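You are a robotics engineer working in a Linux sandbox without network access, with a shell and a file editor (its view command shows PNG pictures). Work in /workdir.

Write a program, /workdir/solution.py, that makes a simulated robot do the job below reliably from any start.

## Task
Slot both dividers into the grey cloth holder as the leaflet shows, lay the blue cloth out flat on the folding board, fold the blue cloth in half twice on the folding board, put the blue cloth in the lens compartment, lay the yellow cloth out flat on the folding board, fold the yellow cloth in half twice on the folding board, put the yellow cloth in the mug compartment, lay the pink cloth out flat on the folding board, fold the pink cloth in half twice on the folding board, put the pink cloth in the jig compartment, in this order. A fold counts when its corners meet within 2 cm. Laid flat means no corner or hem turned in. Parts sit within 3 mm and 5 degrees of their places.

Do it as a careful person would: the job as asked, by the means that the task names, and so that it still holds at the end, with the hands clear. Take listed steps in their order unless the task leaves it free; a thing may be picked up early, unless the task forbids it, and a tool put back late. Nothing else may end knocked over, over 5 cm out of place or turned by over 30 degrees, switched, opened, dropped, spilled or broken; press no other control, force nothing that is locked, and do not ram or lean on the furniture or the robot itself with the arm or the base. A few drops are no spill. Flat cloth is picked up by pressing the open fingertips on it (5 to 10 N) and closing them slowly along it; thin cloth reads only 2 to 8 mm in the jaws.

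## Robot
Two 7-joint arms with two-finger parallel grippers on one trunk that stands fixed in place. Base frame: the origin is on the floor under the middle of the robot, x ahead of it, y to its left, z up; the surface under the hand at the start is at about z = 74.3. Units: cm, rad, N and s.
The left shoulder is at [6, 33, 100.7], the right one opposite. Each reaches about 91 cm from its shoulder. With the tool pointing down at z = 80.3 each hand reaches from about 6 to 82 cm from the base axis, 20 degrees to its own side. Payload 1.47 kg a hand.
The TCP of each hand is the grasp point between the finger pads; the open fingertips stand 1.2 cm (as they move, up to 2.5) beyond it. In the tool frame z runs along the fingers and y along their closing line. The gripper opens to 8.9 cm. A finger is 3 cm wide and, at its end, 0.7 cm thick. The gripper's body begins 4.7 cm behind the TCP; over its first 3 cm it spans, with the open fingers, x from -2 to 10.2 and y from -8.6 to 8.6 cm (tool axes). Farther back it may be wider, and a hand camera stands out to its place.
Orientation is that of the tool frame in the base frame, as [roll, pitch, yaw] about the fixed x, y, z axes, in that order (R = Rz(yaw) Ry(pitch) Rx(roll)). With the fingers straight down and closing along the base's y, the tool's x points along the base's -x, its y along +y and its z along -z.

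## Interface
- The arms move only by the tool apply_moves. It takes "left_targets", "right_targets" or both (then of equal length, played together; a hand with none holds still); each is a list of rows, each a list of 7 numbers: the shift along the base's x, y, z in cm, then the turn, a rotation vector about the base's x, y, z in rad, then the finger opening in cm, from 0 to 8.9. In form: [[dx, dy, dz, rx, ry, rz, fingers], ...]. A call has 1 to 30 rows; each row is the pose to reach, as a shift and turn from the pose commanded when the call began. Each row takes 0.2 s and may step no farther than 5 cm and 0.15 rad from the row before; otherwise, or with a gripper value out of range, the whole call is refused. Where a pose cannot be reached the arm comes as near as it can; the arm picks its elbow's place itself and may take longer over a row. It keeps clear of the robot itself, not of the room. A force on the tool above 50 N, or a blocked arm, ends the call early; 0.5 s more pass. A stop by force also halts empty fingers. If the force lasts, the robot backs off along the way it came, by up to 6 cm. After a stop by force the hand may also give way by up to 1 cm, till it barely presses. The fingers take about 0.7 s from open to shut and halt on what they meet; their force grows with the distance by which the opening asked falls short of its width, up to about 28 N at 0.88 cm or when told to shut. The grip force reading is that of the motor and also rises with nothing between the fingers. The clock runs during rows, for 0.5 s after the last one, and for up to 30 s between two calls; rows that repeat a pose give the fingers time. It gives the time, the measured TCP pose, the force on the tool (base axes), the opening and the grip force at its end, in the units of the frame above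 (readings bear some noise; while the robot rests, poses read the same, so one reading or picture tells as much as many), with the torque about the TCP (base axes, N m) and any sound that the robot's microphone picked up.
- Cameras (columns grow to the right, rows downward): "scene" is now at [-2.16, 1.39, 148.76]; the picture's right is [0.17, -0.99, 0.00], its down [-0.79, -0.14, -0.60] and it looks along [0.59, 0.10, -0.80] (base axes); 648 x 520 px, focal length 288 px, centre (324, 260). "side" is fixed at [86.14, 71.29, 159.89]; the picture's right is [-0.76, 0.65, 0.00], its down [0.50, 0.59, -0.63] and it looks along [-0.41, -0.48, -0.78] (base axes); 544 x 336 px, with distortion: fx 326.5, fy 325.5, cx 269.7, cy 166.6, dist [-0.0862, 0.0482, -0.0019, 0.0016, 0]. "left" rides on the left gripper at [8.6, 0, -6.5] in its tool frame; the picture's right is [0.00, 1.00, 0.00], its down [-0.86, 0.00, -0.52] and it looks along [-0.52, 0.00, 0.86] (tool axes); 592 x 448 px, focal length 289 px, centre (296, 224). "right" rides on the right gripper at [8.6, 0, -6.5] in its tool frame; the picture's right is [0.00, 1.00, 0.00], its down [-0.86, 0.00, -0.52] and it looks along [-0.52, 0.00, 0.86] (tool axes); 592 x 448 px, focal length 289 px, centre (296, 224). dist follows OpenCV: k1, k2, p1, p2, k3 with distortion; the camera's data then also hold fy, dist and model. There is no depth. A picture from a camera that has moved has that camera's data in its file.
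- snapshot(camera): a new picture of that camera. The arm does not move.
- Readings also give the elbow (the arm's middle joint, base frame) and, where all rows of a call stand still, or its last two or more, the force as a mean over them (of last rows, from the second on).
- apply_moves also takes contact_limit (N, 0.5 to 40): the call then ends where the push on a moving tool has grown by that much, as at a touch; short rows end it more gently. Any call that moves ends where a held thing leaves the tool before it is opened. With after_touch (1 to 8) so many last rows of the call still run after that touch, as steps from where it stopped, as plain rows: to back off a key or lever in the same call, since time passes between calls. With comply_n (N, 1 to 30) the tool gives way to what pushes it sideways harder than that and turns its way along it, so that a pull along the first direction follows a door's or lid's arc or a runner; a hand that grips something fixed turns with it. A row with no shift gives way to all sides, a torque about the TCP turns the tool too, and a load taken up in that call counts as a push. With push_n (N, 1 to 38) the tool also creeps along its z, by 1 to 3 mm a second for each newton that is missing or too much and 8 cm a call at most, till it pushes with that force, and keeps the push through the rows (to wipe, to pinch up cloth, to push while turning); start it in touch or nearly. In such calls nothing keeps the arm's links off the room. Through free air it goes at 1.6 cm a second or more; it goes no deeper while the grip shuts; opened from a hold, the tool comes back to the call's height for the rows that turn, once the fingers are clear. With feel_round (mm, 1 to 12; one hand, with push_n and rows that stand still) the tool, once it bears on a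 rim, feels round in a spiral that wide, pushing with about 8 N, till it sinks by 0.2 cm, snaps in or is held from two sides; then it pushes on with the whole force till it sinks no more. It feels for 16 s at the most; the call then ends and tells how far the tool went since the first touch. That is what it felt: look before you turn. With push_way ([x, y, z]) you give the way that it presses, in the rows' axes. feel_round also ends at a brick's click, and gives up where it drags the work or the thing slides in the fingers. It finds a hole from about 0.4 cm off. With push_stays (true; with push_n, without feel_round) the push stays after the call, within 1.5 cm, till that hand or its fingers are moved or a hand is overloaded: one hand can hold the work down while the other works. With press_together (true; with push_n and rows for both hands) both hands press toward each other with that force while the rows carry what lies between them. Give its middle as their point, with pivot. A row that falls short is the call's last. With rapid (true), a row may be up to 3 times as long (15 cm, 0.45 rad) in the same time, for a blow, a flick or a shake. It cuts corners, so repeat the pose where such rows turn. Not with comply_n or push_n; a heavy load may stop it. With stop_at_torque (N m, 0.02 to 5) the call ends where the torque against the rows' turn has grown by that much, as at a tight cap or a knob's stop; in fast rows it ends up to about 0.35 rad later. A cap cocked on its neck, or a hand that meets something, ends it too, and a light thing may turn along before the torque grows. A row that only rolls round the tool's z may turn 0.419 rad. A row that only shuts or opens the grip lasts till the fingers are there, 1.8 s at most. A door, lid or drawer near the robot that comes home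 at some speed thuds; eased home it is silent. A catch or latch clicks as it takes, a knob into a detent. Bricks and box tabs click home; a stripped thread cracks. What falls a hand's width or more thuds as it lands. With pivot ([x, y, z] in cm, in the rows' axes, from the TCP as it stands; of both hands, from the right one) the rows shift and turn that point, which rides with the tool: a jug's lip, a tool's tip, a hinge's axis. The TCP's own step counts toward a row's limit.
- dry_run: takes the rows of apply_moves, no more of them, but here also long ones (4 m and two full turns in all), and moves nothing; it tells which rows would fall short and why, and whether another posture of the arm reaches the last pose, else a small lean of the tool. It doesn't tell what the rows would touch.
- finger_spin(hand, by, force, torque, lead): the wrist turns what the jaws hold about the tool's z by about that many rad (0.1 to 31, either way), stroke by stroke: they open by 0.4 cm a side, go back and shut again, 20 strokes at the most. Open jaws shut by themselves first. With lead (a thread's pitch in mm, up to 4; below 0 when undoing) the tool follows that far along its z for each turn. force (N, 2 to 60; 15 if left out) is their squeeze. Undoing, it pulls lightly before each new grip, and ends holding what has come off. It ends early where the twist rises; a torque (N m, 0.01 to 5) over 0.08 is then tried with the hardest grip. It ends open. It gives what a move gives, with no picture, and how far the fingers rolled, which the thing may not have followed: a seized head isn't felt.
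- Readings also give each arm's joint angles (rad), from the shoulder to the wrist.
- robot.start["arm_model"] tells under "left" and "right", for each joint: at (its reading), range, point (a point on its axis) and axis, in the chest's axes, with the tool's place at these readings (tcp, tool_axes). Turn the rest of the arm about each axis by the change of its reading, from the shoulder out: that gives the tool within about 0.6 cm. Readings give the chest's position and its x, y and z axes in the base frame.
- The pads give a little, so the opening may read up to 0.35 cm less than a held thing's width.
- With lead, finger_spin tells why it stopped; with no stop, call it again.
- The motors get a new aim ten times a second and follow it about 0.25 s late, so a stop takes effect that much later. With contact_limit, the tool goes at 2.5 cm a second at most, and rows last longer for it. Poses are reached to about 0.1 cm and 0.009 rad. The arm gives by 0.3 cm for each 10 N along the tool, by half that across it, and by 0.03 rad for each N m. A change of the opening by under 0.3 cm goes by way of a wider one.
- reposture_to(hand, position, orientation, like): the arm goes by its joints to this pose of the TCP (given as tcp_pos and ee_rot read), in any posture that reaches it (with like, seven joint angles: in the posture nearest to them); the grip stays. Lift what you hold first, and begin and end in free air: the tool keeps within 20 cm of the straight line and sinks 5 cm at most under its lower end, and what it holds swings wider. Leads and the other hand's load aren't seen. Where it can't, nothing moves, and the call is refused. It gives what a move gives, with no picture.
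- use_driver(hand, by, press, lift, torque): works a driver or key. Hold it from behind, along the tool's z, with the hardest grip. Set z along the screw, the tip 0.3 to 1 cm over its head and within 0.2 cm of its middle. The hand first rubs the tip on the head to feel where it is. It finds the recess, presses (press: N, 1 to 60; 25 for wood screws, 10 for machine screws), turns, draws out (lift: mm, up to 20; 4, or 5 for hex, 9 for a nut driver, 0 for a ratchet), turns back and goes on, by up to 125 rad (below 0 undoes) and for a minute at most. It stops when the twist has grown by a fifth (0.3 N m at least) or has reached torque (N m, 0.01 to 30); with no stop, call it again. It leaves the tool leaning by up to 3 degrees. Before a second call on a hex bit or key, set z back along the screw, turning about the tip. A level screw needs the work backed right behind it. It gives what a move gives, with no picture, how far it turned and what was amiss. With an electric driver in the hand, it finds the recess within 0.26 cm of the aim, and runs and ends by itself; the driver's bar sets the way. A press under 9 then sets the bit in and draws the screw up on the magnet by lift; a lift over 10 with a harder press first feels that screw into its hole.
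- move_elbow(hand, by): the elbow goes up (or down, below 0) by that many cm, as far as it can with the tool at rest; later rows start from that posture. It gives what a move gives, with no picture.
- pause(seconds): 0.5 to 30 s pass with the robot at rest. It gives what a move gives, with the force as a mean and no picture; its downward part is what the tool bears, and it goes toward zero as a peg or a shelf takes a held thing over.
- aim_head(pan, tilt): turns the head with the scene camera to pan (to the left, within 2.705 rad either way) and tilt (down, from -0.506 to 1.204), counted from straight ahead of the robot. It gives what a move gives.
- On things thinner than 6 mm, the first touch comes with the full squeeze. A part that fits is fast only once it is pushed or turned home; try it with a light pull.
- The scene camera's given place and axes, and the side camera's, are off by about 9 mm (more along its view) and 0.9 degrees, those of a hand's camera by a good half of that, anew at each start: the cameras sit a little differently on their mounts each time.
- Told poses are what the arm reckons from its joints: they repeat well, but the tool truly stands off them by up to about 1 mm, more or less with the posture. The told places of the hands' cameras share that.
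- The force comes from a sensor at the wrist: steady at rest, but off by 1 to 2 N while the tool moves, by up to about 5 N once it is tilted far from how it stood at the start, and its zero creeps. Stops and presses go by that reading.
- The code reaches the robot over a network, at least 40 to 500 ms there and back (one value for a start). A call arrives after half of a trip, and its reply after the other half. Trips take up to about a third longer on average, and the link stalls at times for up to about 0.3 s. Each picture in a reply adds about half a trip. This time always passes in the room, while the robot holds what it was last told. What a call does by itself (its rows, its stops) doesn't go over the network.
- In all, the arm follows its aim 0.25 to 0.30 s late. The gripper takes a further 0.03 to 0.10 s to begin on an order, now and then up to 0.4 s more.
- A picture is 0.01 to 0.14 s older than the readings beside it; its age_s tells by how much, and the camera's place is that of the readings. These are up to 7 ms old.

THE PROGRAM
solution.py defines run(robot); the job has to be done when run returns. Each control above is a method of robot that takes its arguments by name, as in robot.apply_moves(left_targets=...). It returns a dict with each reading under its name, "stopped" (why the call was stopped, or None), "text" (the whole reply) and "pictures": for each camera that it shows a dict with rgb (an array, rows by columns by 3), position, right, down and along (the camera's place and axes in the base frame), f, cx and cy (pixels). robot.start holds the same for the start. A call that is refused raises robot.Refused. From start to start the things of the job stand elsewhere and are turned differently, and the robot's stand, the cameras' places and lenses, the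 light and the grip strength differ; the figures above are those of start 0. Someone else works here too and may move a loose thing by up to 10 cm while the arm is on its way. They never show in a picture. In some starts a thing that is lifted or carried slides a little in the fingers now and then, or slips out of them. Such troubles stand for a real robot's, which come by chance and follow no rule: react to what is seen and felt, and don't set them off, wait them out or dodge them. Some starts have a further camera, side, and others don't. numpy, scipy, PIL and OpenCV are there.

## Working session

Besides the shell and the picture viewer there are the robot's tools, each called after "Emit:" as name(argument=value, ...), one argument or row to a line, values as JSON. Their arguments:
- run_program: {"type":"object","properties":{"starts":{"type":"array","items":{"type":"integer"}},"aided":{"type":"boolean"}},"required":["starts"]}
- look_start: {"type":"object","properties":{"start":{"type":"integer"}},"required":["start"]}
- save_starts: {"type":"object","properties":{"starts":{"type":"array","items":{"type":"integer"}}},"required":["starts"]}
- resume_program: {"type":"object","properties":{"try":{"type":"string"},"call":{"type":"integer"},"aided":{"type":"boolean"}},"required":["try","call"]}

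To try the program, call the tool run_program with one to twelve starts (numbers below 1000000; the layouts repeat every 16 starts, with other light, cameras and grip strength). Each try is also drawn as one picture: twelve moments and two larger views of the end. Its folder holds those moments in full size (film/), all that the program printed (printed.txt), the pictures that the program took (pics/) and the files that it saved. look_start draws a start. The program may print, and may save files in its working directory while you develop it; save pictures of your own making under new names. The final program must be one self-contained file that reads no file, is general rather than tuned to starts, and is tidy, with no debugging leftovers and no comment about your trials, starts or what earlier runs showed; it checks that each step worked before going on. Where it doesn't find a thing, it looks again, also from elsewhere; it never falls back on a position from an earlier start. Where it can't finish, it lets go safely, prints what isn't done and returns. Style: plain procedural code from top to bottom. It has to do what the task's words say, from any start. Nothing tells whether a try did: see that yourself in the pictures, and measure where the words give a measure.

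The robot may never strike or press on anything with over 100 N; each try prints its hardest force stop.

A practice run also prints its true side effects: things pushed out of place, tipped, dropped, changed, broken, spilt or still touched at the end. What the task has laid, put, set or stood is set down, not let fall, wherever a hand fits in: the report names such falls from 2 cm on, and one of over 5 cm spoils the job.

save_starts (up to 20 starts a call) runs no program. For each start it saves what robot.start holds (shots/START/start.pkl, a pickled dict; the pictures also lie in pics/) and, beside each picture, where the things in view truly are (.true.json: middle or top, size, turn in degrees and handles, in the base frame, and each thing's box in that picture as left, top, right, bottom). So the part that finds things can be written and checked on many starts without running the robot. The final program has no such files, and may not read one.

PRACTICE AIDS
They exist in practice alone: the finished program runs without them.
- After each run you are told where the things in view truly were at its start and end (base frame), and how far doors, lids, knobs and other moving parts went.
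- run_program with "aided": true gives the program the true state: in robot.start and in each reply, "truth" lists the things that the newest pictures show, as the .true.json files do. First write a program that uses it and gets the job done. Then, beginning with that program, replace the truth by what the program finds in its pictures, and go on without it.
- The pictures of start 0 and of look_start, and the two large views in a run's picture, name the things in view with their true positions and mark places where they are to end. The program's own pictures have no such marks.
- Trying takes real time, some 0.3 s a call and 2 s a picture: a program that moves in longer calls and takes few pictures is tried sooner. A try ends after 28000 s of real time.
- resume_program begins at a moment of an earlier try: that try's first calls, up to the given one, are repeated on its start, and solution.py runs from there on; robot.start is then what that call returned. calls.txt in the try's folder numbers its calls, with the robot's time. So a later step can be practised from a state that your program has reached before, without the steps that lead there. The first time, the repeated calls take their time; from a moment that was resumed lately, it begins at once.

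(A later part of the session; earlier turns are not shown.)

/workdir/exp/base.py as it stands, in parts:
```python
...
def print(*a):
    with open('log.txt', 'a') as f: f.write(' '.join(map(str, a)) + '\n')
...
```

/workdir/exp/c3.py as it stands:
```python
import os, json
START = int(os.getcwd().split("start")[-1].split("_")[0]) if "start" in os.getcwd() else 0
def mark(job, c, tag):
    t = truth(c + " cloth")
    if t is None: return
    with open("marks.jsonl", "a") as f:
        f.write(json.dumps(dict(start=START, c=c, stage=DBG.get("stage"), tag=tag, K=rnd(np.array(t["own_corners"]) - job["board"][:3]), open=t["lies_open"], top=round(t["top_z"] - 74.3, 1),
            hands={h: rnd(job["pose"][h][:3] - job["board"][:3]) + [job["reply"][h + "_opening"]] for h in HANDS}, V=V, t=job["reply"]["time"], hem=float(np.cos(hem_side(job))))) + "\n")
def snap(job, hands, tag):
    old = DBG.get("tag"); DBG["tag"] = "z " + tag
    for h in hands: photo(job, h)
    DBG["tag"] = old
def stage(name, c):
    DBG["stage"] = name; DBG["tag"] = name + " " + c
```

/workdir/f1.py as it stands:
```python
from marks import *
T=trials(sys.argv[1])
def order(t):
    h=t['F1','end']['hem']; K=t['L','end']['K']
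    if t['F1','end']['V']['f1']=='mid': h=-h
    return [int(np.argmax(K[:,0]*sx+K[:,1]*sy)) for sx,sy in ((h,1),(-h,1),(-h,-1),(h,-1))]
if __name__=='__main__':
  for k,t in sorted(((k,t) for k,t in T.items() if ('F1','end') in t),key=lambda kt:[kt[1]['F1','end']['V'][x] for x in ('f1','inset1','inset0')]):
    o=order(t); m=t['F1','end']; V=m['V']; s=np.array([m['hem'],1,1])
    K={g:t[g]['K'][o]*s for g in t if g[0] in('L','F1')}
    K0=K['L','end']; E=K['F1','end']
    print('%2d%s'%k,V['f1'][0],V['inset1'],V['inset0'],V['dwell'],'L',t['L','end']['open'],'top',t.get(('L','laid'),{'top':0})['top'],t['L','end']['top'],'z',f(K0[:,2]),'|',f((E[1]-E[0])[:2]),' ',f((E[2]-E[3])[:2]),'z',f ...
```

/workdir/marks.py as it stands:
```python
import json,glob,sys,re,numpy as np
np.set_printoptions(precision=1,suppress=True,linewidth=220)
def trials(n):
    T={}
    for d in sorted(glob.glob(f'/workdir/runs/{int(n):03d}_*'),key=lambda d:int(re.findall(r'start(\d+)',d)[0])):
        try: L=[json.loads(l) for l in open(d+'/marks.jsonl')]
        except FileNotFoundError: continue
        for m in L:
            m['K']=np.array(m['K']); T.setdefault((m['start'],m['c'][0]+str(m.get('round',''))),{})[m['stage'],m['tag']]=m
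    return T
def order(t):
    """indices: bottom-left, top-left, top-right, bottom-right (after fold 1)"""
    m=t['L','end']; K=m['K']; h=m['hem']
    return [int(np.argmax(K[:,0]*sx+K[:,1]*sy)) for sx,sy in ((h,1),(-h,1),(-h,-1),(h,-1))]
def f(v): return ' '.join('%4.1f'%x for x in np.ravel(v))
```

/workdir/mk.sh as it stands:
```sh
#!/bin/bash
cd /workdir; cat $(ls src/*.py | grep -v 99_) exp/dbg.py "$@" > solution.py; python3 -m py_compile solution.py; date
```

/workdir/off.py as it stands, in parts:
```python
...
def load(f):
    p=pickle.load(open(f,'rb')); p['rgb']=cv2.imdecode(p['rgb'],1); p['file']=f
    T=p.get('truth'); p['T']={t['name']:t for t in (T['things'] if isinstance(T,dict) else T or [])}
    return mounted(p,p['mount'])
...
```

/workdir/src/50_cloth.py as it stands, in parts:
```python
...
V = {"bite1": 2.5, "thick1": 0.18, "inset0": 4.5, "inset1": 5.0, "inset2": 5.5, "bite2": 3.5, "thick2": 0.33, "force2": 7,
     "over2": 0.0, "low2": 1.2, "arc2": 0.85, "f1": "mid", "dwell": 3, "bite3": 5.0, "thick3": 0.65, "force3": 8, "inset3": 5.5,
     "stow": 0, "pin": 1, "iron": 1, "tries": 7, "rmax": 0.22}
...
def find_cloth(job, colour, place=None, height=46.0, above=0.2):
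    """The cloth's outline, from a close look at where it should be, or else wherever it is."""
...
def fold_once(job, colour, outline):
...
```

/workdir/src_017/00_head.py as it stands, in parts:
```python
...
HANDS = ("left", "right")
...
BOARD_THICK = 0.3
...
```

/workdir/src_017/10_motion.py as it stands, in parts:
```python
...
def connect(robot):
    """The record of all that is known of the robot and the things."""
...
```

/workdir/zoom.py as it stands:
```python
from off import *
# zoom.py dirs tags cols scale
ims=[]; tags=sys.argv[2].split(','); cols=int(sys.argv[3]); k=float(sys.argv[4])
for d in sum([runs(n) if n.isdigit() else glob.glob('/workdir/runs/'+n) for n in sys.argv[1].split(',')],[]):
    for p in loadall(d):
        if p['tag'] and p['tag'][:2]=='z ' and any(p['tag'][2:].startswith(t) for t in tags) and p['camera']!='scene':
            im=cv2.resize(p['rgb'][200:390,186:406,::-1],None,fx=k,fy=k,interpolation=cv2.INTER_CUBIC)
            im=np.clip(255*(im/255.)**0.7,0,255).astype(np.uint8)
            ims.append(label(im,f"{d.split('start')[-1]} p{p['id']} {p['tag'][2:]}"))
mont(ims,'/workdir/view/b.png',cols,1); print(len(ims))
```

View /workdir/view/a.png

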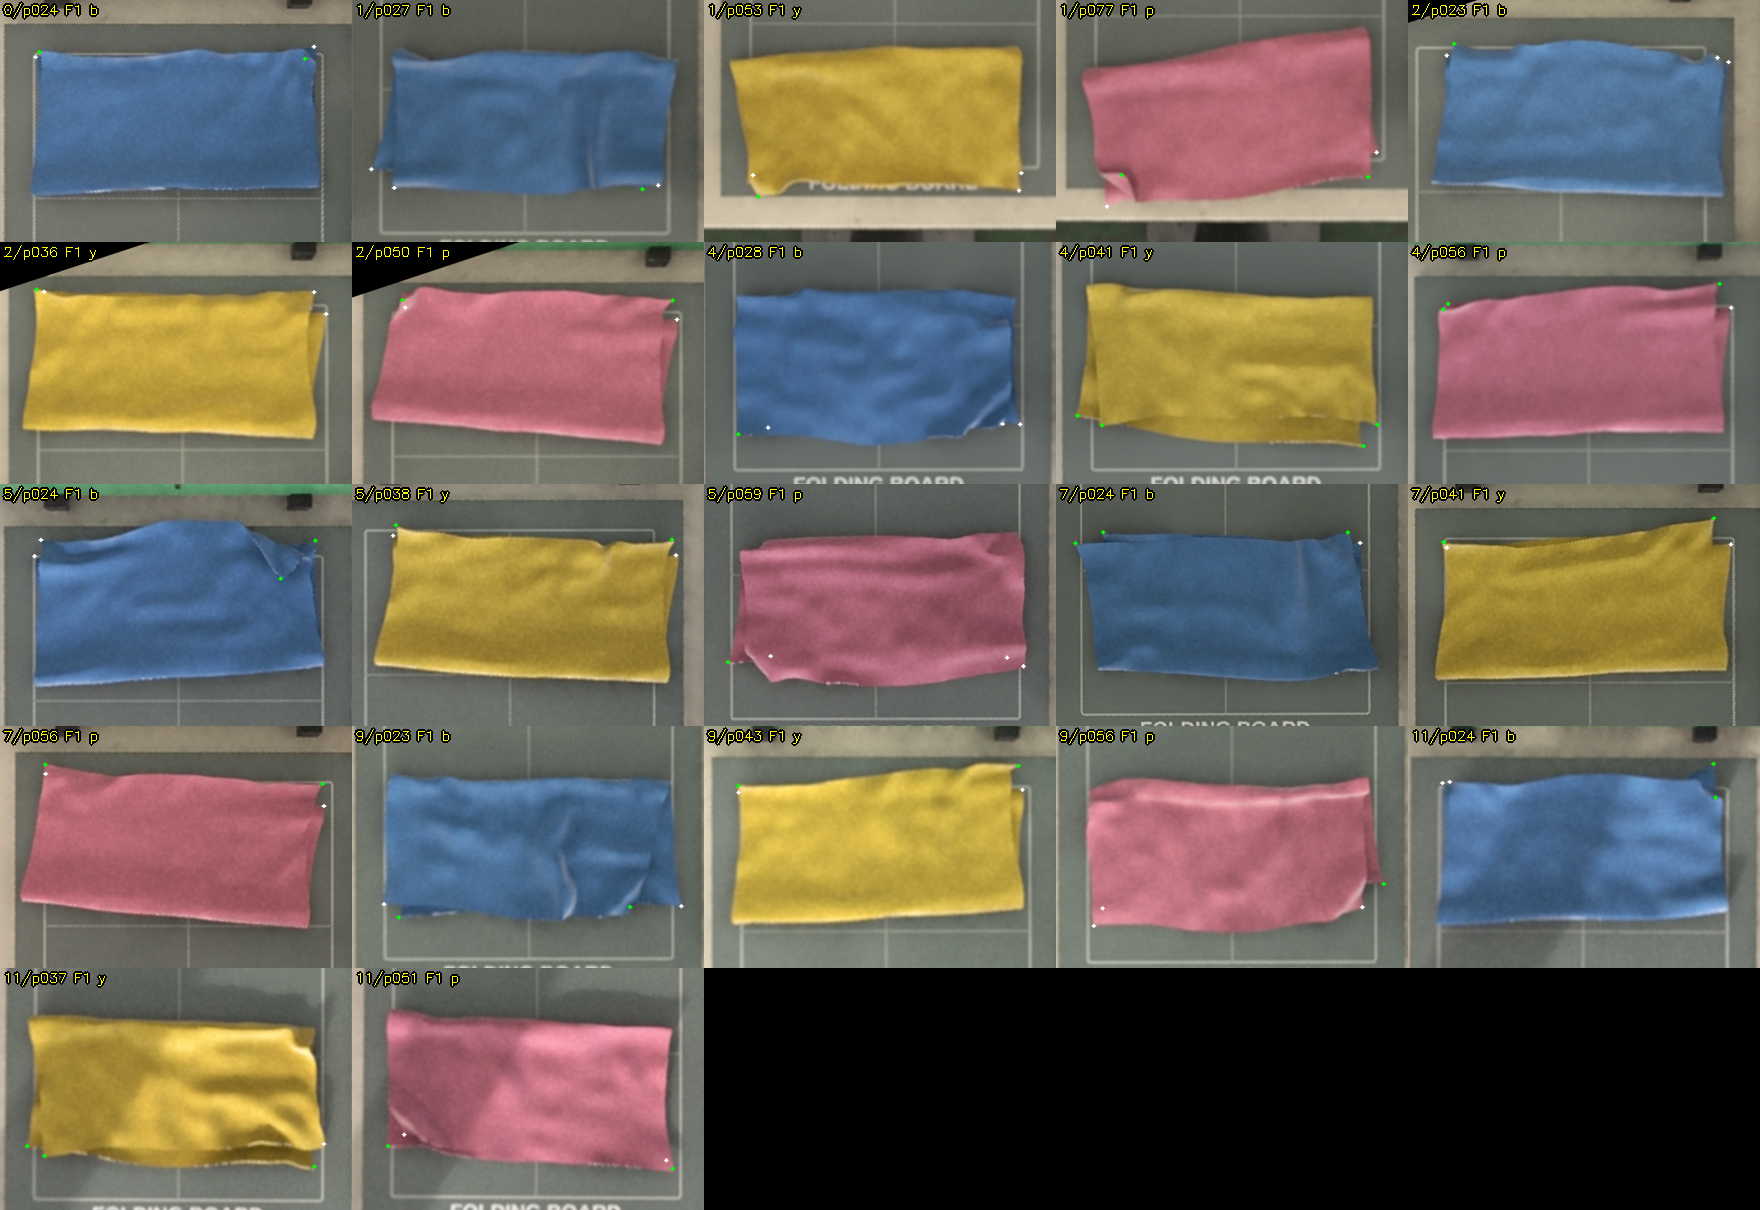

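```bash
cd /workdir; python3 - 18 <<'E'
from f1 import *
def rel(K): return 'x'+f((K-K[0])[1:,0])+' y'+f((K-K[0])[1:,1])
for k,t in sorted(((k,t) for k,t in T.items() if ('F2','held') in t),key=lambda kt:[kt[1]['F1','end']['V'][x] for x in ('thick2','force2','bite2')]):
    o=order(t); V=t['F2','end']['V']; K={g:t[g]['K'][o] for g in t}
    H=t['F2','held']['hands']['right']
    print('%2d%s'%k,V['f1'][0],V['thick2'],V['force2'],V['bite2'],'prot %4.1f'%(K['F1','end'][2,1]-K['F1','end'][3,1]),'o',t['F2','pinched']['hands']['right'][3],H[3],'pinch',f((K['F2','pinched']-K['F1','end'])[:,1]),'| held',f(K['F2','held'][2:,1]-H[1]),'op',f(K['F2','opened'][2:,1]-H[1]),'end',f(K['F2','end'][:,1]-H[1]))
for k,t in sorted(((k,t) for k,t in T.items() if ('S','held') in t),key=lambda kt:[kt[1]['F1','end']['V'][x] for x in ('stow','thick3','bite3')]):
    o=order(t); V=t['F2','end']['V']; K={g:t[g]['K'][o] for g in t}
    if np.ptp(K['F2','end'][:,1])>6: continue
    print('%2d%s'%k,V['stow'],V['thick3'],V['bite3'],V['force3'],t['S','pinched']['hands']['right'][3],t['S','held']['hands']['right'][3],' | '.join(rel(K[g]) for g in (('F2','end'),('S','held'),('S','end'))),'z',f(K['S','end'][:,2]))
E
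python3 stages.py 18 1,2,4,5,6,7,9,11 F2,S 10 9 10,10
```

```text
 4y m 0.27 6 3.0 prot -1.4 o 0.52 0.56 pinch -0.2 -0.2  3.9  2.4 | held  0.2  1.5 op  0.4  2.3 end  3.2  0.7  5.2  2.2
 5b h 0.27 6 3.0 prot  3.3 o 0.47 0.45 pinch -0.3 -0.3  0.4 -0.5 | held  1.2 -3.3 op  1.7  0.8 end  3.8  3.5  2.0  2.6
 8y m 0.27 6 3.0 prot -6.9 o 0.25 0.25 pinch -0.1 -0.4  0.4  0.0 | held -3.3 -8.3 op  2.5 -8.5 end  0.2  3.4  7.9 -2.3
 1y h 0.27 6 4.0 prot  0.2 o 0.64 0.32 pinch -0.2 -0.3  1.4  1.5 | held -0.7 -1.9 op  4.8  3.4 end  4.8  5.0  4.8  3.8
 6b h 0.27 6 4.0 prot  2.1 o 0.65 0.65 pinch -0.4 -0.4  0.7  2.8 | held  1.0 -0.4 op  3.0  1.3 end  3.7  4.3  2.2  2.4
 6p h 0.27 6 4.0 prot -1.8 o 0.6 0.47 pinch -0.3 -0.3  1.5  0.6 | held -2.2 -1.6 op  5.6  1.9 end  9.5  6.7  7.8  4.5
 7b m 0.27 6 4.0 prot  1.3 o 0.72 0.64 pinch  0.0 -0.3  0.8  1.4 | held -1.5 -1.2 op  3.9  2.4 end  2.2  4.5  3.6  3.2
 2p h 0.27 14 3.0 prot  0.6 o 0.59 0.31 pinch -0.5 -0.4  0.4  1.9 | held -0.8 -1.3 op  3.1  1.3 end  1.6  2.2  3.0  2.9
11b h 0.27 14 3.0 prot  0.2 o 0.76 0.53 pinch -0.4 -0.4  1.5 -0.1 | held  1.0 -1.1 op  2.8  2.4 end  2.6  2.1  3.0  2.8
 4b m 0.27 14 4.0 prot  1.7 o 0.48 0.52 pinch  0.0 -0.5  0.6  1.9 | held -0.8 -2.4 op  3.1  3.2 end  1.5  4.2  2.9  3.2
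 4p h 0.27 14 4.0 prot  1.2 o 0.84 0.8 pinch -0.3 -0.3  1.4  3.7 | held  0.7 -0.4 op  6.1  1.5 end  3.3  3.5  5.8  4.5
 5y h 0.27 14 4.0 prot  0.7 o 1.07 0.35 pinch -2.9 -2.9 -2.5 -1.8 | held  2.8 -2.3 op  3.9  2.2 end  0.1 -0.6  3.6  2.9
 5p m 0.27 14 4.0 prot -1.5 o 1.0 0.95 pinch -0.3 -0.3  1.5  0.6 | held -2.1 -1.7 op  3.0  1.0 end  4.4  0.7  2.8  0.8
 7p h 0.27 14 4.0 prot  0.4 o 0.67 0.32 pinch -0.2 -0.2  1.9  3.1 | held  0.4 -1.1 op  4.4  2.2 end  2.7  2.6  4.2  3.4
 9b m 0.27 14 4.0 prot  5.0 o 0.44 0.41 pinch -0.2 -0.1  0.4  1.0 | held -0.8 -3.4 op -0.6  1.8 end  3.2  4.9 -1.4  1.8
10p h 0.27 14 4.0 prot  1.1 o 0.84 0.76 pinch -0.3 -0.2  1.1  3.8 | held  0.8 -0.9 op  4.5  2.6 end  3.4  2.3  4.4  3.8
 0b h 0.37 6 3.0 prot  1.2 o 0.32 0.2 pinch  0.4  0.4  1.7  2.1 | held  1.7  0.8 op  2.4  1.1 end  4.1  3.4  2.1  0.9
 2b h 0.37 6 3.0 prot  0.9 o 0.31 0.17 pinch -1.7 -1.7 -1.9 -1.3 | held -0.8 -10.7 op -0.3 -10.1 end  5.0  4.5  5.3 -3.0
10y m 0.37 6 3.0 prot -2.5 o 0.64 0.2 pinch  0.7  0.7  2.0  0.5 | held  0.1 -12.6 op  3.8 -12.4 end  4.2  2.8  3.5 -12.6
11y m 0.37 6 3.0 prot -1.1 o 0.55 0.24 pinch  0.5  0.5  2.6  1.7 | held -0.3 -14.0 op  3.6 -13.7 end  3.7  2.0  3.5 -14.0
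11p m 0.37 6 3.0 prot -0.4 o 0.89 0.79 pinch  0.0  0.0  2.0  0.6 | held -2.0 -2.3 op  4.3  1.3 end  2.6  1.0  4.4  2.0
 1b m 0.37 6 4.0 prot -1.5 o 0.64 0.2 pinch  0.2  0.2  2.2  2.2 | held  2.1 -1.1 op  2.8 -1.5 end  6.1  4.0  2.5 -1.6
 3b h 0.37 6 4.0 prot  0.6 o 0.68 0.2 pinch  1.7  1.7  2.9  2.9 | held -2.2 -13.1 op  0.5 -12.5 end  5.7  5.2  0.9 -12.7
 6y m 0.37 6 4.0 prot -0.9 o 0.68 0.28 pinch  0.9  1.0  3.0  2.4 | held -0.1 -11.5 op  2.0 -12.0 end  7.3  5.8  5.7 -10.3
 9y h 0.37 6 4.0 prot  0.7 o 0.51 0.24 pinch  0.1  0.1  1.4  3.9 | held  3.6  0.1 op  4.1  1.2 end  4.2  3.9  4.2  1.7
 1p h 0.37 14 3.0 prot  0.9 o 0.32 0.32 pinch  0.0  0.0  0.1  1.1 | held  0.7 -2.0 op  1.5 -0.6 end  2.8  1.3  1.8  1.5
 2y h 0.37 14 3.0 prot  1.1 o 0.64 0.31 pinch -0.6 -0.6  0.7  2.2 | held  2.3 -0.7 op  4.0  1.0 end  1.3  1.6  3.8  2.8
 7y h 0.37 14 3.0 prot  1.7 o 0.32 0.32 pinch  0.1  0.2  1.4  3.9 | held  2.7 -0.7 op  4.1 -0.3 end  2.5  2.6  4.0  3.9
 8b m 0.37 14 3.0 prot  3.2 o 0.68 0.19 pinch  0.3  0.2  0.0  0.9 | held -2.5 -7.1 op -1.7 -7.0 end  2.2  4.0 -1.8 -7.1
 9p m 0.37 14 3.0 prot  1.6 o 0.17 0.17 pinch  0.0  0.0  0.5  3.6 | held -2.7 -10.5 op  0.4 -10.4 end  2.1  3.2  0.7 -10.4
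 8p h 0.37 14 4.0 prot  5.2 o 0.4 0.19 pinch  0.0  0.0  0.6  3.4 | held -12.4 -1.8 op -12.7  1.6 end  5.3  3.5 -12.8  4.4
10b m 0.37 14 4.0 prot  3.2 o 0.36 0.36 pinch -0.2 -0.1  3.3  4.5 | held -0.9 -2.3 op -1.3 -3.5 end  4.1  6.2  6.5 -2.3
 0b 0 0.55 4.5 6 0.15 0.15 x 0.5 -0.5  0.6 y-0.7 -2.0 -3.2 | x 0.4 -0.5 -4.6 y-0.5 -1.7 -3.4 | x 0.4 -0.4 -5.8 y-0.6 -1.9 -4.6 z  0.1  0.3  0.5  1.7
 2p 0 0.55 4.5 14 0.92 0.87 x 1.5  1.5 -0.7 y 0.6  1.4  1.3 | x 0.7  1.5 -0.9 y 1.4  0.7  2.6 | x 0.9  1.7 -0.2 y 3.0  3.3  3.7 z  0.2  0.3  0.8  2.8
 4p 0 0.55 4.5 6 0.68 0.6 x-0.4 -2.0 -3.3 y 0.2  2.5  1.2 | x-0.7 -0.6 -2.7 y-1.3  2.5  0.7 | x 0.9  0.8 -0.8 y-1.1  2.6  1.4 z  0.7  1.9  1.5  2.7
 5b 0 0.55 4.5 6 0.6 0.4 x 1.7  0.0  0.5 y-0.3 -1.8 -1.2 | x-1.0 -2.5 -6.4 y12.1 11.2  9.7 | x-0.9 -2.1  0.3 y13.5 12.1 12.5 z  0.3  0.2  1.1  4.4
 9y 0 0.55 4.5 14 0.75 0.51 x 0.4 -1.9 -2.4 y-0.3  0.0 -2.5 | x-2.7 -2.1 -4.0 y 0.0  1.3 -1.2 | x-0.9 -2.0 -3.5 y 0.5  1.1 -1.3 z  0.2  2.2  0.8  2.4
11b 0 0.55 4.5 14 0.92 0.48 x 0.1 -3.5 -0.1 y-0.5  0.4  0.2 | x-0.5 -0.6 -3.2 y-0.7  0.8  0.3 | x-0.3 -2.3 -0.7 y-1.2  1.1  0.9 z  0.3  0.8  0.3  2.9
 7p 0 0.55 6.0 6 1.09 0.61 x 0.9  0.4 -1.5 y-0.1  1.5  0.7 | x 0.3  0.2 -3.0 y 0.2  1.0 -0.4 | x 0.6  1.6 -0.3 y-0.1  1.1  0.2 z  0.2  0.2  1.8  4.0
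 1y 0 0.75 4.5 14 1.8 0.43 x-0.7 -1.1  0.5 y 0.3  0.0 -0.9 | x 1.0  1.4  3.2 y 0.8  1.1  0.1 | x 0.2 -0.2  1.0 y 0.2  0.0 -1.0 z  0.2  0.6  4.0  3.9
 7y 0 0.75 4.5 14 0.88 0.72 x 0.5 -0.5 -2.5 y 0.1  1.5  1.4 | x-0.9 -1.3 -2.1 y-0.5  2.1  2.1 | x-0.2 -0.8 -2.6 y 0.2  2.1  1.8 z  0.3  2.9  2.2  2.8
10p 0 0.75 4.5 14 0.8 0.6 x 0.7 -0.5 -2.5 y-1.1  1.0  0.4 | x-0.3 -1.7 -3.5 y-0.7  2.8  2.3 | x 1.7  0.0 -2.1 y 0.2  2.3  1.6 z  0.2  1.1  2.1  2.3
11p 0 0.75 4.5 14 0.76 0.6 x 0.6  1.0  0.8 y-1.6  1.8 -0.6 | x 1.2  1.9  2.1 y-0.3  2.2  0.3 | x 1.2  0.6 -0.3 y-1.1  2.1 -0.6 z  0.3  0.8  1.9  3.2
 1p 0 0.75 6.0 14 0.09 0.03 x 3.9  0.2  2.1 y-1.5 -1.0 -1.3 | x 4.6  4.4  5.4 y 2.3  4.1 -7.0 | x 4.7  4.5  4.6 y 2.3  4.1 -8.1 z -0.2  0.6  0.5  1.0
 2y 0 0.75 6.0 14 1.12 1.01 x-0.1 -1.1 -2.8 y 0.2  2.4  1.5 | x 0.3  0.1 -2.6 y 0.0  2.8  2.5 | x 0.8 -0.3 -0.8 y 0.2  3.1  2.4 z  0.2  1.0  1.3  2.5
 5y 0 0.75 6.0 6 0.8 0.53 x 0.9  0.5 -0.7 y-0.7  3.5  2.8 | x 0.1  1.9 -1.3 y-0.6  2.4  2.2 | x 1.2  2.3  2.1 y-0.7  2.8  2.2 z  0.2  0.2  0.2  2.2
 5p 0 0.75 6.0 6 0.4 0.4 x 0.7  0.4  1.4 y-3.7 -1.6 -3.6 | x 0.0 -0.5  0.0 y-2.0 -1.9 -4.1 | x 0.2 -1.6 -0.8 y-1.8 -1.3 -3.4 z  0.6  1.3  4.4  3.8
 4b 1 0.55 6.0 6 0.8 0.76 x-0.3 -1.2 -0.7 y 2.7  1.4  1.7 | x 0.2  0.3  0.3 y 0.8  1.8  0.4 | x-0.7 -1.8 -1.2 y 1.8  1.4  1.5 z  0.3  0.2  1.0  1.7
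 6b 1 0.55 6.0 14 0.6 0.47 x-1.4 -1.4  0.7 y 0.6 -1.5 -1.3 | x-0.7 -2.3 -1.3 y 1.1 -1.2 -3.0 | x-2.1 -2.8 -1.6 y 2.2 -0.2  0.2 z  0.2  0.2  1.8  3.7
 7b 1 0.75 4.5 6 0.77 0.32 x-1.0 -0.7 -1.8 y 2.3  1.4  1.0 | x-1.0 -1.0 -1.9 y 7.2  7.6  6.9 | x-1.1 -0.9 -2.0 y 8.0  8.3  8.7 z  0.2  0.2  0.2  1.2
 4y 1 0.75 6.0 14 0.64 0.52 x-0.6  2.4  2.0 y-2.5  2.0 -1.0 | x-0.6  1.6  1.4 y-0.7 -1.0 -0.8 | x-1.3  1.1  0.1 y-2.2  1.1 -0.2 z  0.2  0.2  0.3  0.9
 6p 1 0.75 6.0 6 0.35 0.2 x 3.7  4.1  4.4 y-2.8 -1.7 -5.0 | x 2.2 -3.3  0.0 y-3.0 -4.7 -7.6 | x 2.0 -2.4  0.4 y-3.1 -3.9 -6.4 z  0.3  1.2  0.5  2.4
```

View /workdir/view/a.png

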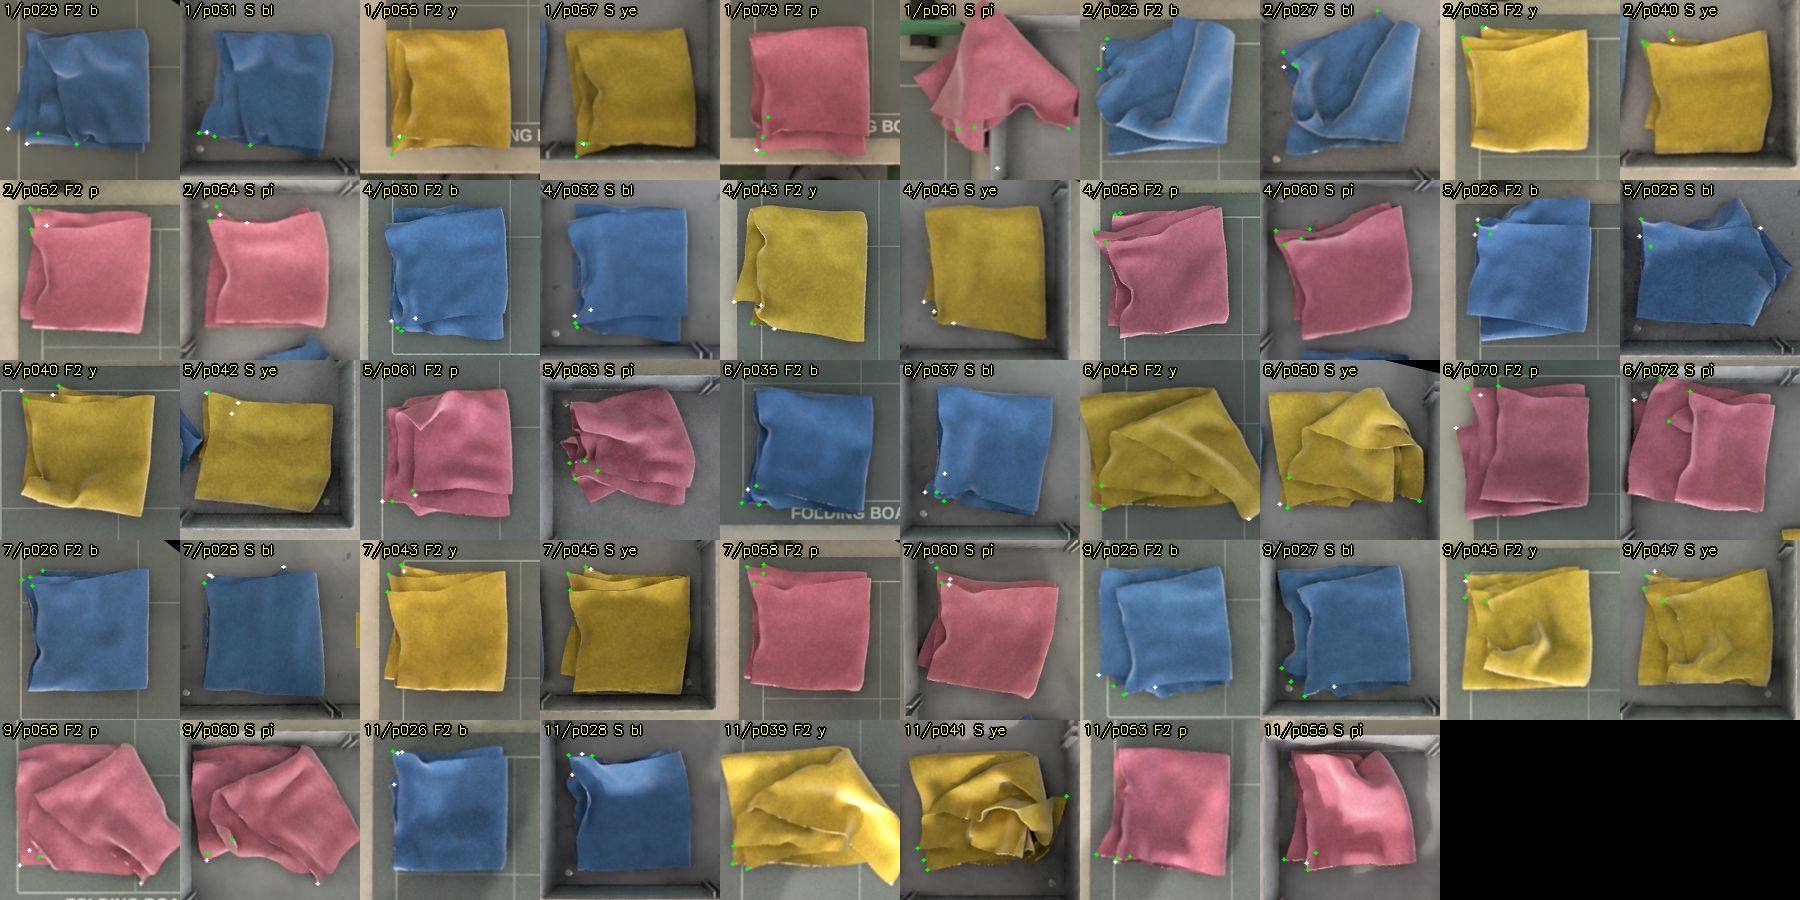

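```bash
cd /workdir
cat at.sh; ls runs | tail -30 | tr '\n' ' '; ls runs | grep -v '_start[0-9]*$' | head; for s in 1 2 7 8 9; do echo == $s; grep -n -m1 "photo.*F1 blue" runs/018_start$s/log.txt;  done; sed -n 1,3p runs/018_start2/calls.txt | cut -c1-200; grep -n "snapshot" runs/018_start2/calls.txt | sed -n 17,23p | cut -c1-120; grep photo runs/018_start2/log.txt | sed -n 17,23p
```

```text
#!/bin/bash
for d in /workdir/runs/$1*; do echo "== $(basename $d)"; grep -hE "^@(${2:-})|!!" $d/log.txt | sed 's/^ *\(#[0-9]*\).*!!/\1 !!/; s/,//g; s/np.float64//g' | tr -d "'" | cut -c1-${3:-170}; done
016_start0 016_start1 016_start10 016_start13 016_start6 016_start7 017_start0 017_start1 017_start10 017_start11 017_start15 017_start2 017_start4 017_start45 017_start5 017_start6 017_start7 017_start8 018_start0 018_start1 018_start10 018_start11 018_start2 018_start3 018_start4 018_start5 018_start6 018_start7 018_start8 018_start9 == 1
128:  #127 photo p025 left F1 blue
== 2
87:  #86 photo p021 left F1 blue
== 7
95:  #94 photo p022 left F1 blue
== 8
86:  #85 photo p021 left F1 blue
== 9
86:  #85 photo p021 left F1 blue
1 0.1 s snapshot
2 5.1 s apply_moves
3 5.2 s snapshot
51:51 102.6 s snapshot
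53:53 108.2 s snapshot
54:54 108.4 s snapshot
84:84 177.7 s snapshot
86:86 182.2 s snapshot
87:87 182.3 s snapshot
116:116 251.6 s snapshot
  #51 photo p017 right L blue
  #53 photo p018 left L blue
  #54 photo p019 right L blue
  #84 photo p020 right L blue
  #86 photo p021 left F1 blue
  #87 photo p022 right F1 blue
  #116 photo p023 right F1 blue
```

```bash
cd /workdir; cat > res.py <<'E'
# python3 res.py 018_start2 ... -> exp/known.py with calibration per start
import sys,pickle,glob,numpy as np
K={}
for d in sys.argv[1:]:
    p=pickle.load(open(sorted(glob.glob(f'runs/{d}/p[0-9]*.pkl'))[-1],'rb'))
    K[int(d.split('start')[-1])]=dict(mount={h:m.tolist() for h,m in p['mount'].items()},board=p['known']['board'].tolist(),holder=p['known']['holder'].tolist())
open('exp/known.py','w').write('KNOWN = '+repr(K)+'''
RUN = int(os.getcwd().split("/")[-1].split("_")[0]) if "runs" in os.getcwd() else 0
def resumed(robot):
    job = connect(robot); k = KNOWN[START]
    job["mount"] = {h: np.array(m) for h, m in k["mount"].items()}
    job["board"], job["holder"] = np.array(k["board"]), np.array(k["holder"])
    job["table"] = job["board"][2] - BOARD_THICK; job["level"] = {h: job["board"][2] for h in HANDS}; job["hem"] = job["board"][3]; job["others"] = []
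    return job
''')
E
python3 res.py $(cd runs; ls -d 018_*)
cat > exp/e12.py <<'E'
_work = work_fingers
def work_fingers(job, hand, changes, force):
    changes = list(changes); n = len(changes)
    cuts = [0, n // 2, 3 * n // 4, n - 1] if changes[0][6] > 0 else [0, 1, 3, 5, n - 1]
    snap(job, [hand], hand[0] + " w0")
    for a, b in zip(cuts, cuts[1:]):
        _work(job, hand, changes[a:b + 1], force); snap(job, [hand], "%s w%.1f" % (hand[0], changes[b][6])); mark(job, "blue", hand[0] + " w%.1f" % changes[b][6])
def run(robot):
    job = resumed(robot); b = job["board"]; c = "blue"
    V.update(f1="hook", inset1=1.5, dwell=1, thick1=0.13)
    stage("L", c); o = find_cloth(job, c, b[:2]); mark(job, c, "end")
    job["hem"] = b[3] + np.pi
    stage("F1", c); fold_once(job, c, o)
    o = find_cloth(job, c, b[:2], 38, 0.5); mark(job, c, "end")
E
./mk.sh exp/c3.py exp/known.py exp/e12.py
```

```text
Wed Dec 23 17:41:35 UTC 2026
```

Emit:
resume_program(
  try="018_start2",
  call=84,
  aided=true,
)

```text
start 2: the program ran to its end; ended at 258 s after 78 calls; force stops 0; side effects: none; picture: runs/019_start2/film.png
truly, at the start (base frame, cm): green divider middle [59.0, -21.5, 76.6], turned -90.0 degrees; orange divider middle [63.0, -21.5, 76.6], turned -90.0 degrees; blue cloth middle [33.3, 11.3, 75.5], its own corners [[40.1, 2.5, 77.0], [45.5, 19.4, 74.2], [25.6, 20.7, 74.1], [27.1, 0.8, 74.3]], 44% lying open; folding board top [40.0, -21.5, 74.3], turned 90.0 degrees; lens compartment top [33.9, -49.9, 74.4], turned 90.0 degrees; yellow cloth middle [44.8, 8.5, 75.5], its own corners [[39.1, -0.5, 74.1], [48.6, -0.4, 74.1], [50.0, 15.8, 74.1], [39.6, 14.1, 74.1]], 31% lying open; mug compartment top [33.9, -67.1, 74.4], turned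 90.0 degrees; pink cloth middle [63.1, 11.5, 74.2], its own corners [[75.2, -3.1, 74.1], [77.8, 22.6, 74.2], [51.7, 25.6, 74.1], [49.7, 0.0, 76.1]], 100% lying open; jig compartment top [51.1, -49.9, 74.4], turned 90.0 degrees; leaflet middle [75.1, -25.8, 87.3], turned -92.0 degrees
truly, at the end (base frame, cm): green divider middle [59.0, -21.5, 76.6], turned -90.0 degrees; orange divider middle [63.0, -21.5, 76.6], turned -90.0 degrees; blue cloth middle [45.7, -23.0, 74.6], its own corners [[50.6, -36.4, 74.7], [52.7, -11.0, 74.4], [52.9, -11.1, 75.5], [51.2, -36.1, 75.2]], 53% lying open; folding board top [40.0, -21.5, 74.3], turned 90.0 degrees; lens compartment top [33.9, -49.9, 74.4], turned 90.0 degrees; yellow cloth middle [44.7, 8.0, 75.4], its own corners [[44.3, -1.5, 74.1], [48.8, -0.4, 74.1], [50.1, 16.1, 74.1], [38.2, 12.1, 74.2]], 32% lying open; mug compartment top [33.9, -67.1, 74.4], turned 90.0 degrees; pink cloth middle [63.1, 11.5, 74.1], its own corners [[75.2, -3.1, 74.1], [77.8, 22.6, 74.2], [51.7, 25.6, 74.1], [49.9, 0.0, 76.2]], 100% lying open; jig compartment top [51.1, -49.9, 74.4], turned 90.0 degrees
```

```bash
cd /workdir; python3 zoom.py 19 l,r 9 0.95; python3 - <<'E'
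import json,numpy as np
from marks import f
for l in open('runs/019_start2/marks.jsonl'):
    m=json.loads(l); K=np.array(m['K']); print('%-8s'%m['tag'],' | '.join(f(K[i]) for i in (1,2,3,0)),' L',f(m['hands']['left']),' R',f(m['hands']['right']))
E
```

```text
28
end      12.7 10.5  0.1 | -12.6 10.9  0.1 | -12.7 -13.4  1.2 | 12.4 -14.7  0.5  L -3.0 36.0 30.0  8.9  R -5.0 -1.6 34.9  8.7
l w2.9   12.7 10.5  0.1 | -12.8 10.8  0.1 | -12.7 -13.4  1.2 | 12.4 -14.7  0.5  L -11.7  9.4  0.1  2.8  R -12.6 -12.0 10.0  4.0
l w1.1   12.5 10.7  0.1 | -11.3 10.6 -0.0 | -12.9 -13.3  1.1 | 12.3 -14.7  0.5  L -10.8  9.3  0.2  1.0  R -12.6 -12.0 10.0  4.0
l w0.0   12.6 10.8  0.1 | -10.3 11.0  0.1 | -13.1 -13.1  1.1 | 12.2 -14.6  0.5  L -10.3  9.4  0.2  0.3  R -12.6 -12.0 10.0  4.0
r w2.9   12.6 10.8  0.1 | -10.3 11.0  0.1 | -13.1 -13.0  1.1 | 12.2 -14.6  0.5  L -10.2  9.4  0.2  0.3  R -12.0 -12.0  0.1  2.9
r w1.1   12.6 10.7  0.1 | -10.3 11.0  0.1 | -10.8 -12.7  1.7 | 12.1 -14.7  0.5  L -10.2  9.4  0.2  0.3  R -11.1 -12.0  0.1  0.9
r w0.0   12.6 10.7  0.1 | -10.3 11.0  0.1 | -10.7 -12.9  1.8 | 12.1 -14.7  0.5  L -10.2  9.4  0.2  0.3  R -10.5 -12.0  0.1  0.2
pinched  12.6 10.7  0.1 | -10.3 11.0  0.1 | -10.7 -12.9  1.8 | 12.1 -14.7  0.5  L -10.2  9.4  0.2  0.3  R -10.5 -12.0  0.1  0.2
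held     12.7 10.6  0.1 | 10.3 10.5  0.7 |  9.8 -14.0  2.5 | 11.5 -14.7  0.5  L 10.3  8.9  0.7  0.3  R  9.8 -13.0  0.7  0.2
l w0.5   13.0 10.5  0.1 | 10.4 10.4  0.5 |  9.8 -14.0  2.5 | 11.5 -14.7  0.5  L 10.6  8.9  0.5  0.5  R  9.8 -13.0  0.8  0.2
l w1.5   13.0 10.5  0.1 | 11.0 10.4  2.1 |  9.8 -14.0  2.5 | 11.5 -14.7  0.4  L 11.0  8.9  0.5  1.5  R  9.8 -13.0  0.8  0.2
l w2.5   12.9 10.5  0.1 | 12.0 10.5  1.5 |  9.8 -14.0  2.5 | 11.5 -14.7  0.4  L 11.5  8.9  0.6  2.5  R  9.8 -13.0  0.8  0.2
l w4.5   13.0 10.5  0.1 | 12.2 10.4  1.4 |  9.8 -14.0  2.5 | 11.5 -14.7  0.5  L 12.5  8.9  0.5  4.5  R  9.8 -13.0  0.8  0.2
r w0.5   13.0 10.5  0.1 | 12.3 10.4  1.3 |  9.9 -14.0  1.5 | 10.8 -14.9  0.2  L 12.5  8.9  0.6  4.5  R 10.1 -13.0  0.4  0.5
r w1.5   13.0 10.5  0.1 | 12.3 10.4  1.3 | 10.8 -14.1  1.3 | 10.8 -15.0  0.1  L 12.5  8.9  0.6  4.5  R 10.6 -13.1  0.5  1.5
r w2.5   13.0 10.5  0.1 | 12.3 10.4  1.3 | 10.8 -14.0  1.3 | 10.8 -14.9  0.1  L 12.5  8.9  0.6  4.5  R 11.1 -13.0  0.5  2.5
r w4.5   13.0 10.5  0.1 | 12.3 10.4  1.3 | 10.7 -14.0  1.3 | 10.6 -14.9  0.1  L 12.5  8.9  0.6  4.5  R 12.0 -13.1  0.5  4.5
opened   12.9 10.5  0.1 | 12.5 10.2  1.6 | 11.1 -14.5  1.2 | 10.6 -14.9  0.4  L 12.5  8.9  4.4  4.5  R 12.0 -13.1  4.5  4.5
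l w0.6   12.8 10.4  0.1 | 12.6 10.2  1.4 | 11.1 -14.5  1.2 | 10.7 -14.9  0.4  L  8.6  8.9  0.4  0.6  R 12.1 -13.1  4.5  4.5
l w1.7   12.8 10.5  0.1 | 12.8 10.3  0.9 | 11.1 -14.5  1.2 | 10.7 -14.9  0.4  L  9.1  8.9  0.4  1.7  R 12.1 -13.1  4.5  4.5
l w2.8   12.8 10.5  0.1 | 12.7 10.3  1.0 | 11.1 -14.5  1.2 | 10.7 -14.9  0.4  L  9.6  8.8  0.4  2.8  R 12.1 -13.1  4.5  4.5
l w5.0   12.6 10.6  0.1 | 12.8 10.4  1.2 | 11.2 -14.5  1.2 | 10.7 -14.9  0.4  L 10.8  8.9  0.3  5.0  R 12.1 -13.1  4.5  4.5
r w0.6   12.7 10.5  0.1 | 12.9 10.4  1.2 | 11.2 -14.5  1.1 | 10.7 -14.9  0.4  L 10.8  8.9  0.4  5.0  R  8.2 -13.1  0.3  0.6
r w1.7   12.7 10.5  0.1 | 12.9 10.4  1.2 | 11.2 -14.6  0.7 | 10.6 -14.9  0.1  L 10.8  8.9  0.4  5.0  R  8.7 -13.1  0.3  1.6
r w2.8   12.7 10.5  0.1 | 12.9 10.4  1.2 | 11.3 -14.6  0.3 | 10.6 -14.9  0.3  L 10.8  8.9  0.4  5.0  R  9.2 -13.1  0.4  2.8
r w5.0   12.7 10.5  0.1 | 12.9 10.4  1.2 | 11.3 -14.6  0.9 | 10.6 -14.9  0.4  L 10.8  8.9  0.4  5.0  R 10.4 -13.2  0.3  5.0
end      12.7 10.5  0.1 | 12.9 10.4  1.2 | 11.2 -14.6  0.9 | 10.6 -14.9  0.4  L -3.1 36.0 30.0  8.7  R -4.9 -1.7 27.3  8.7
```

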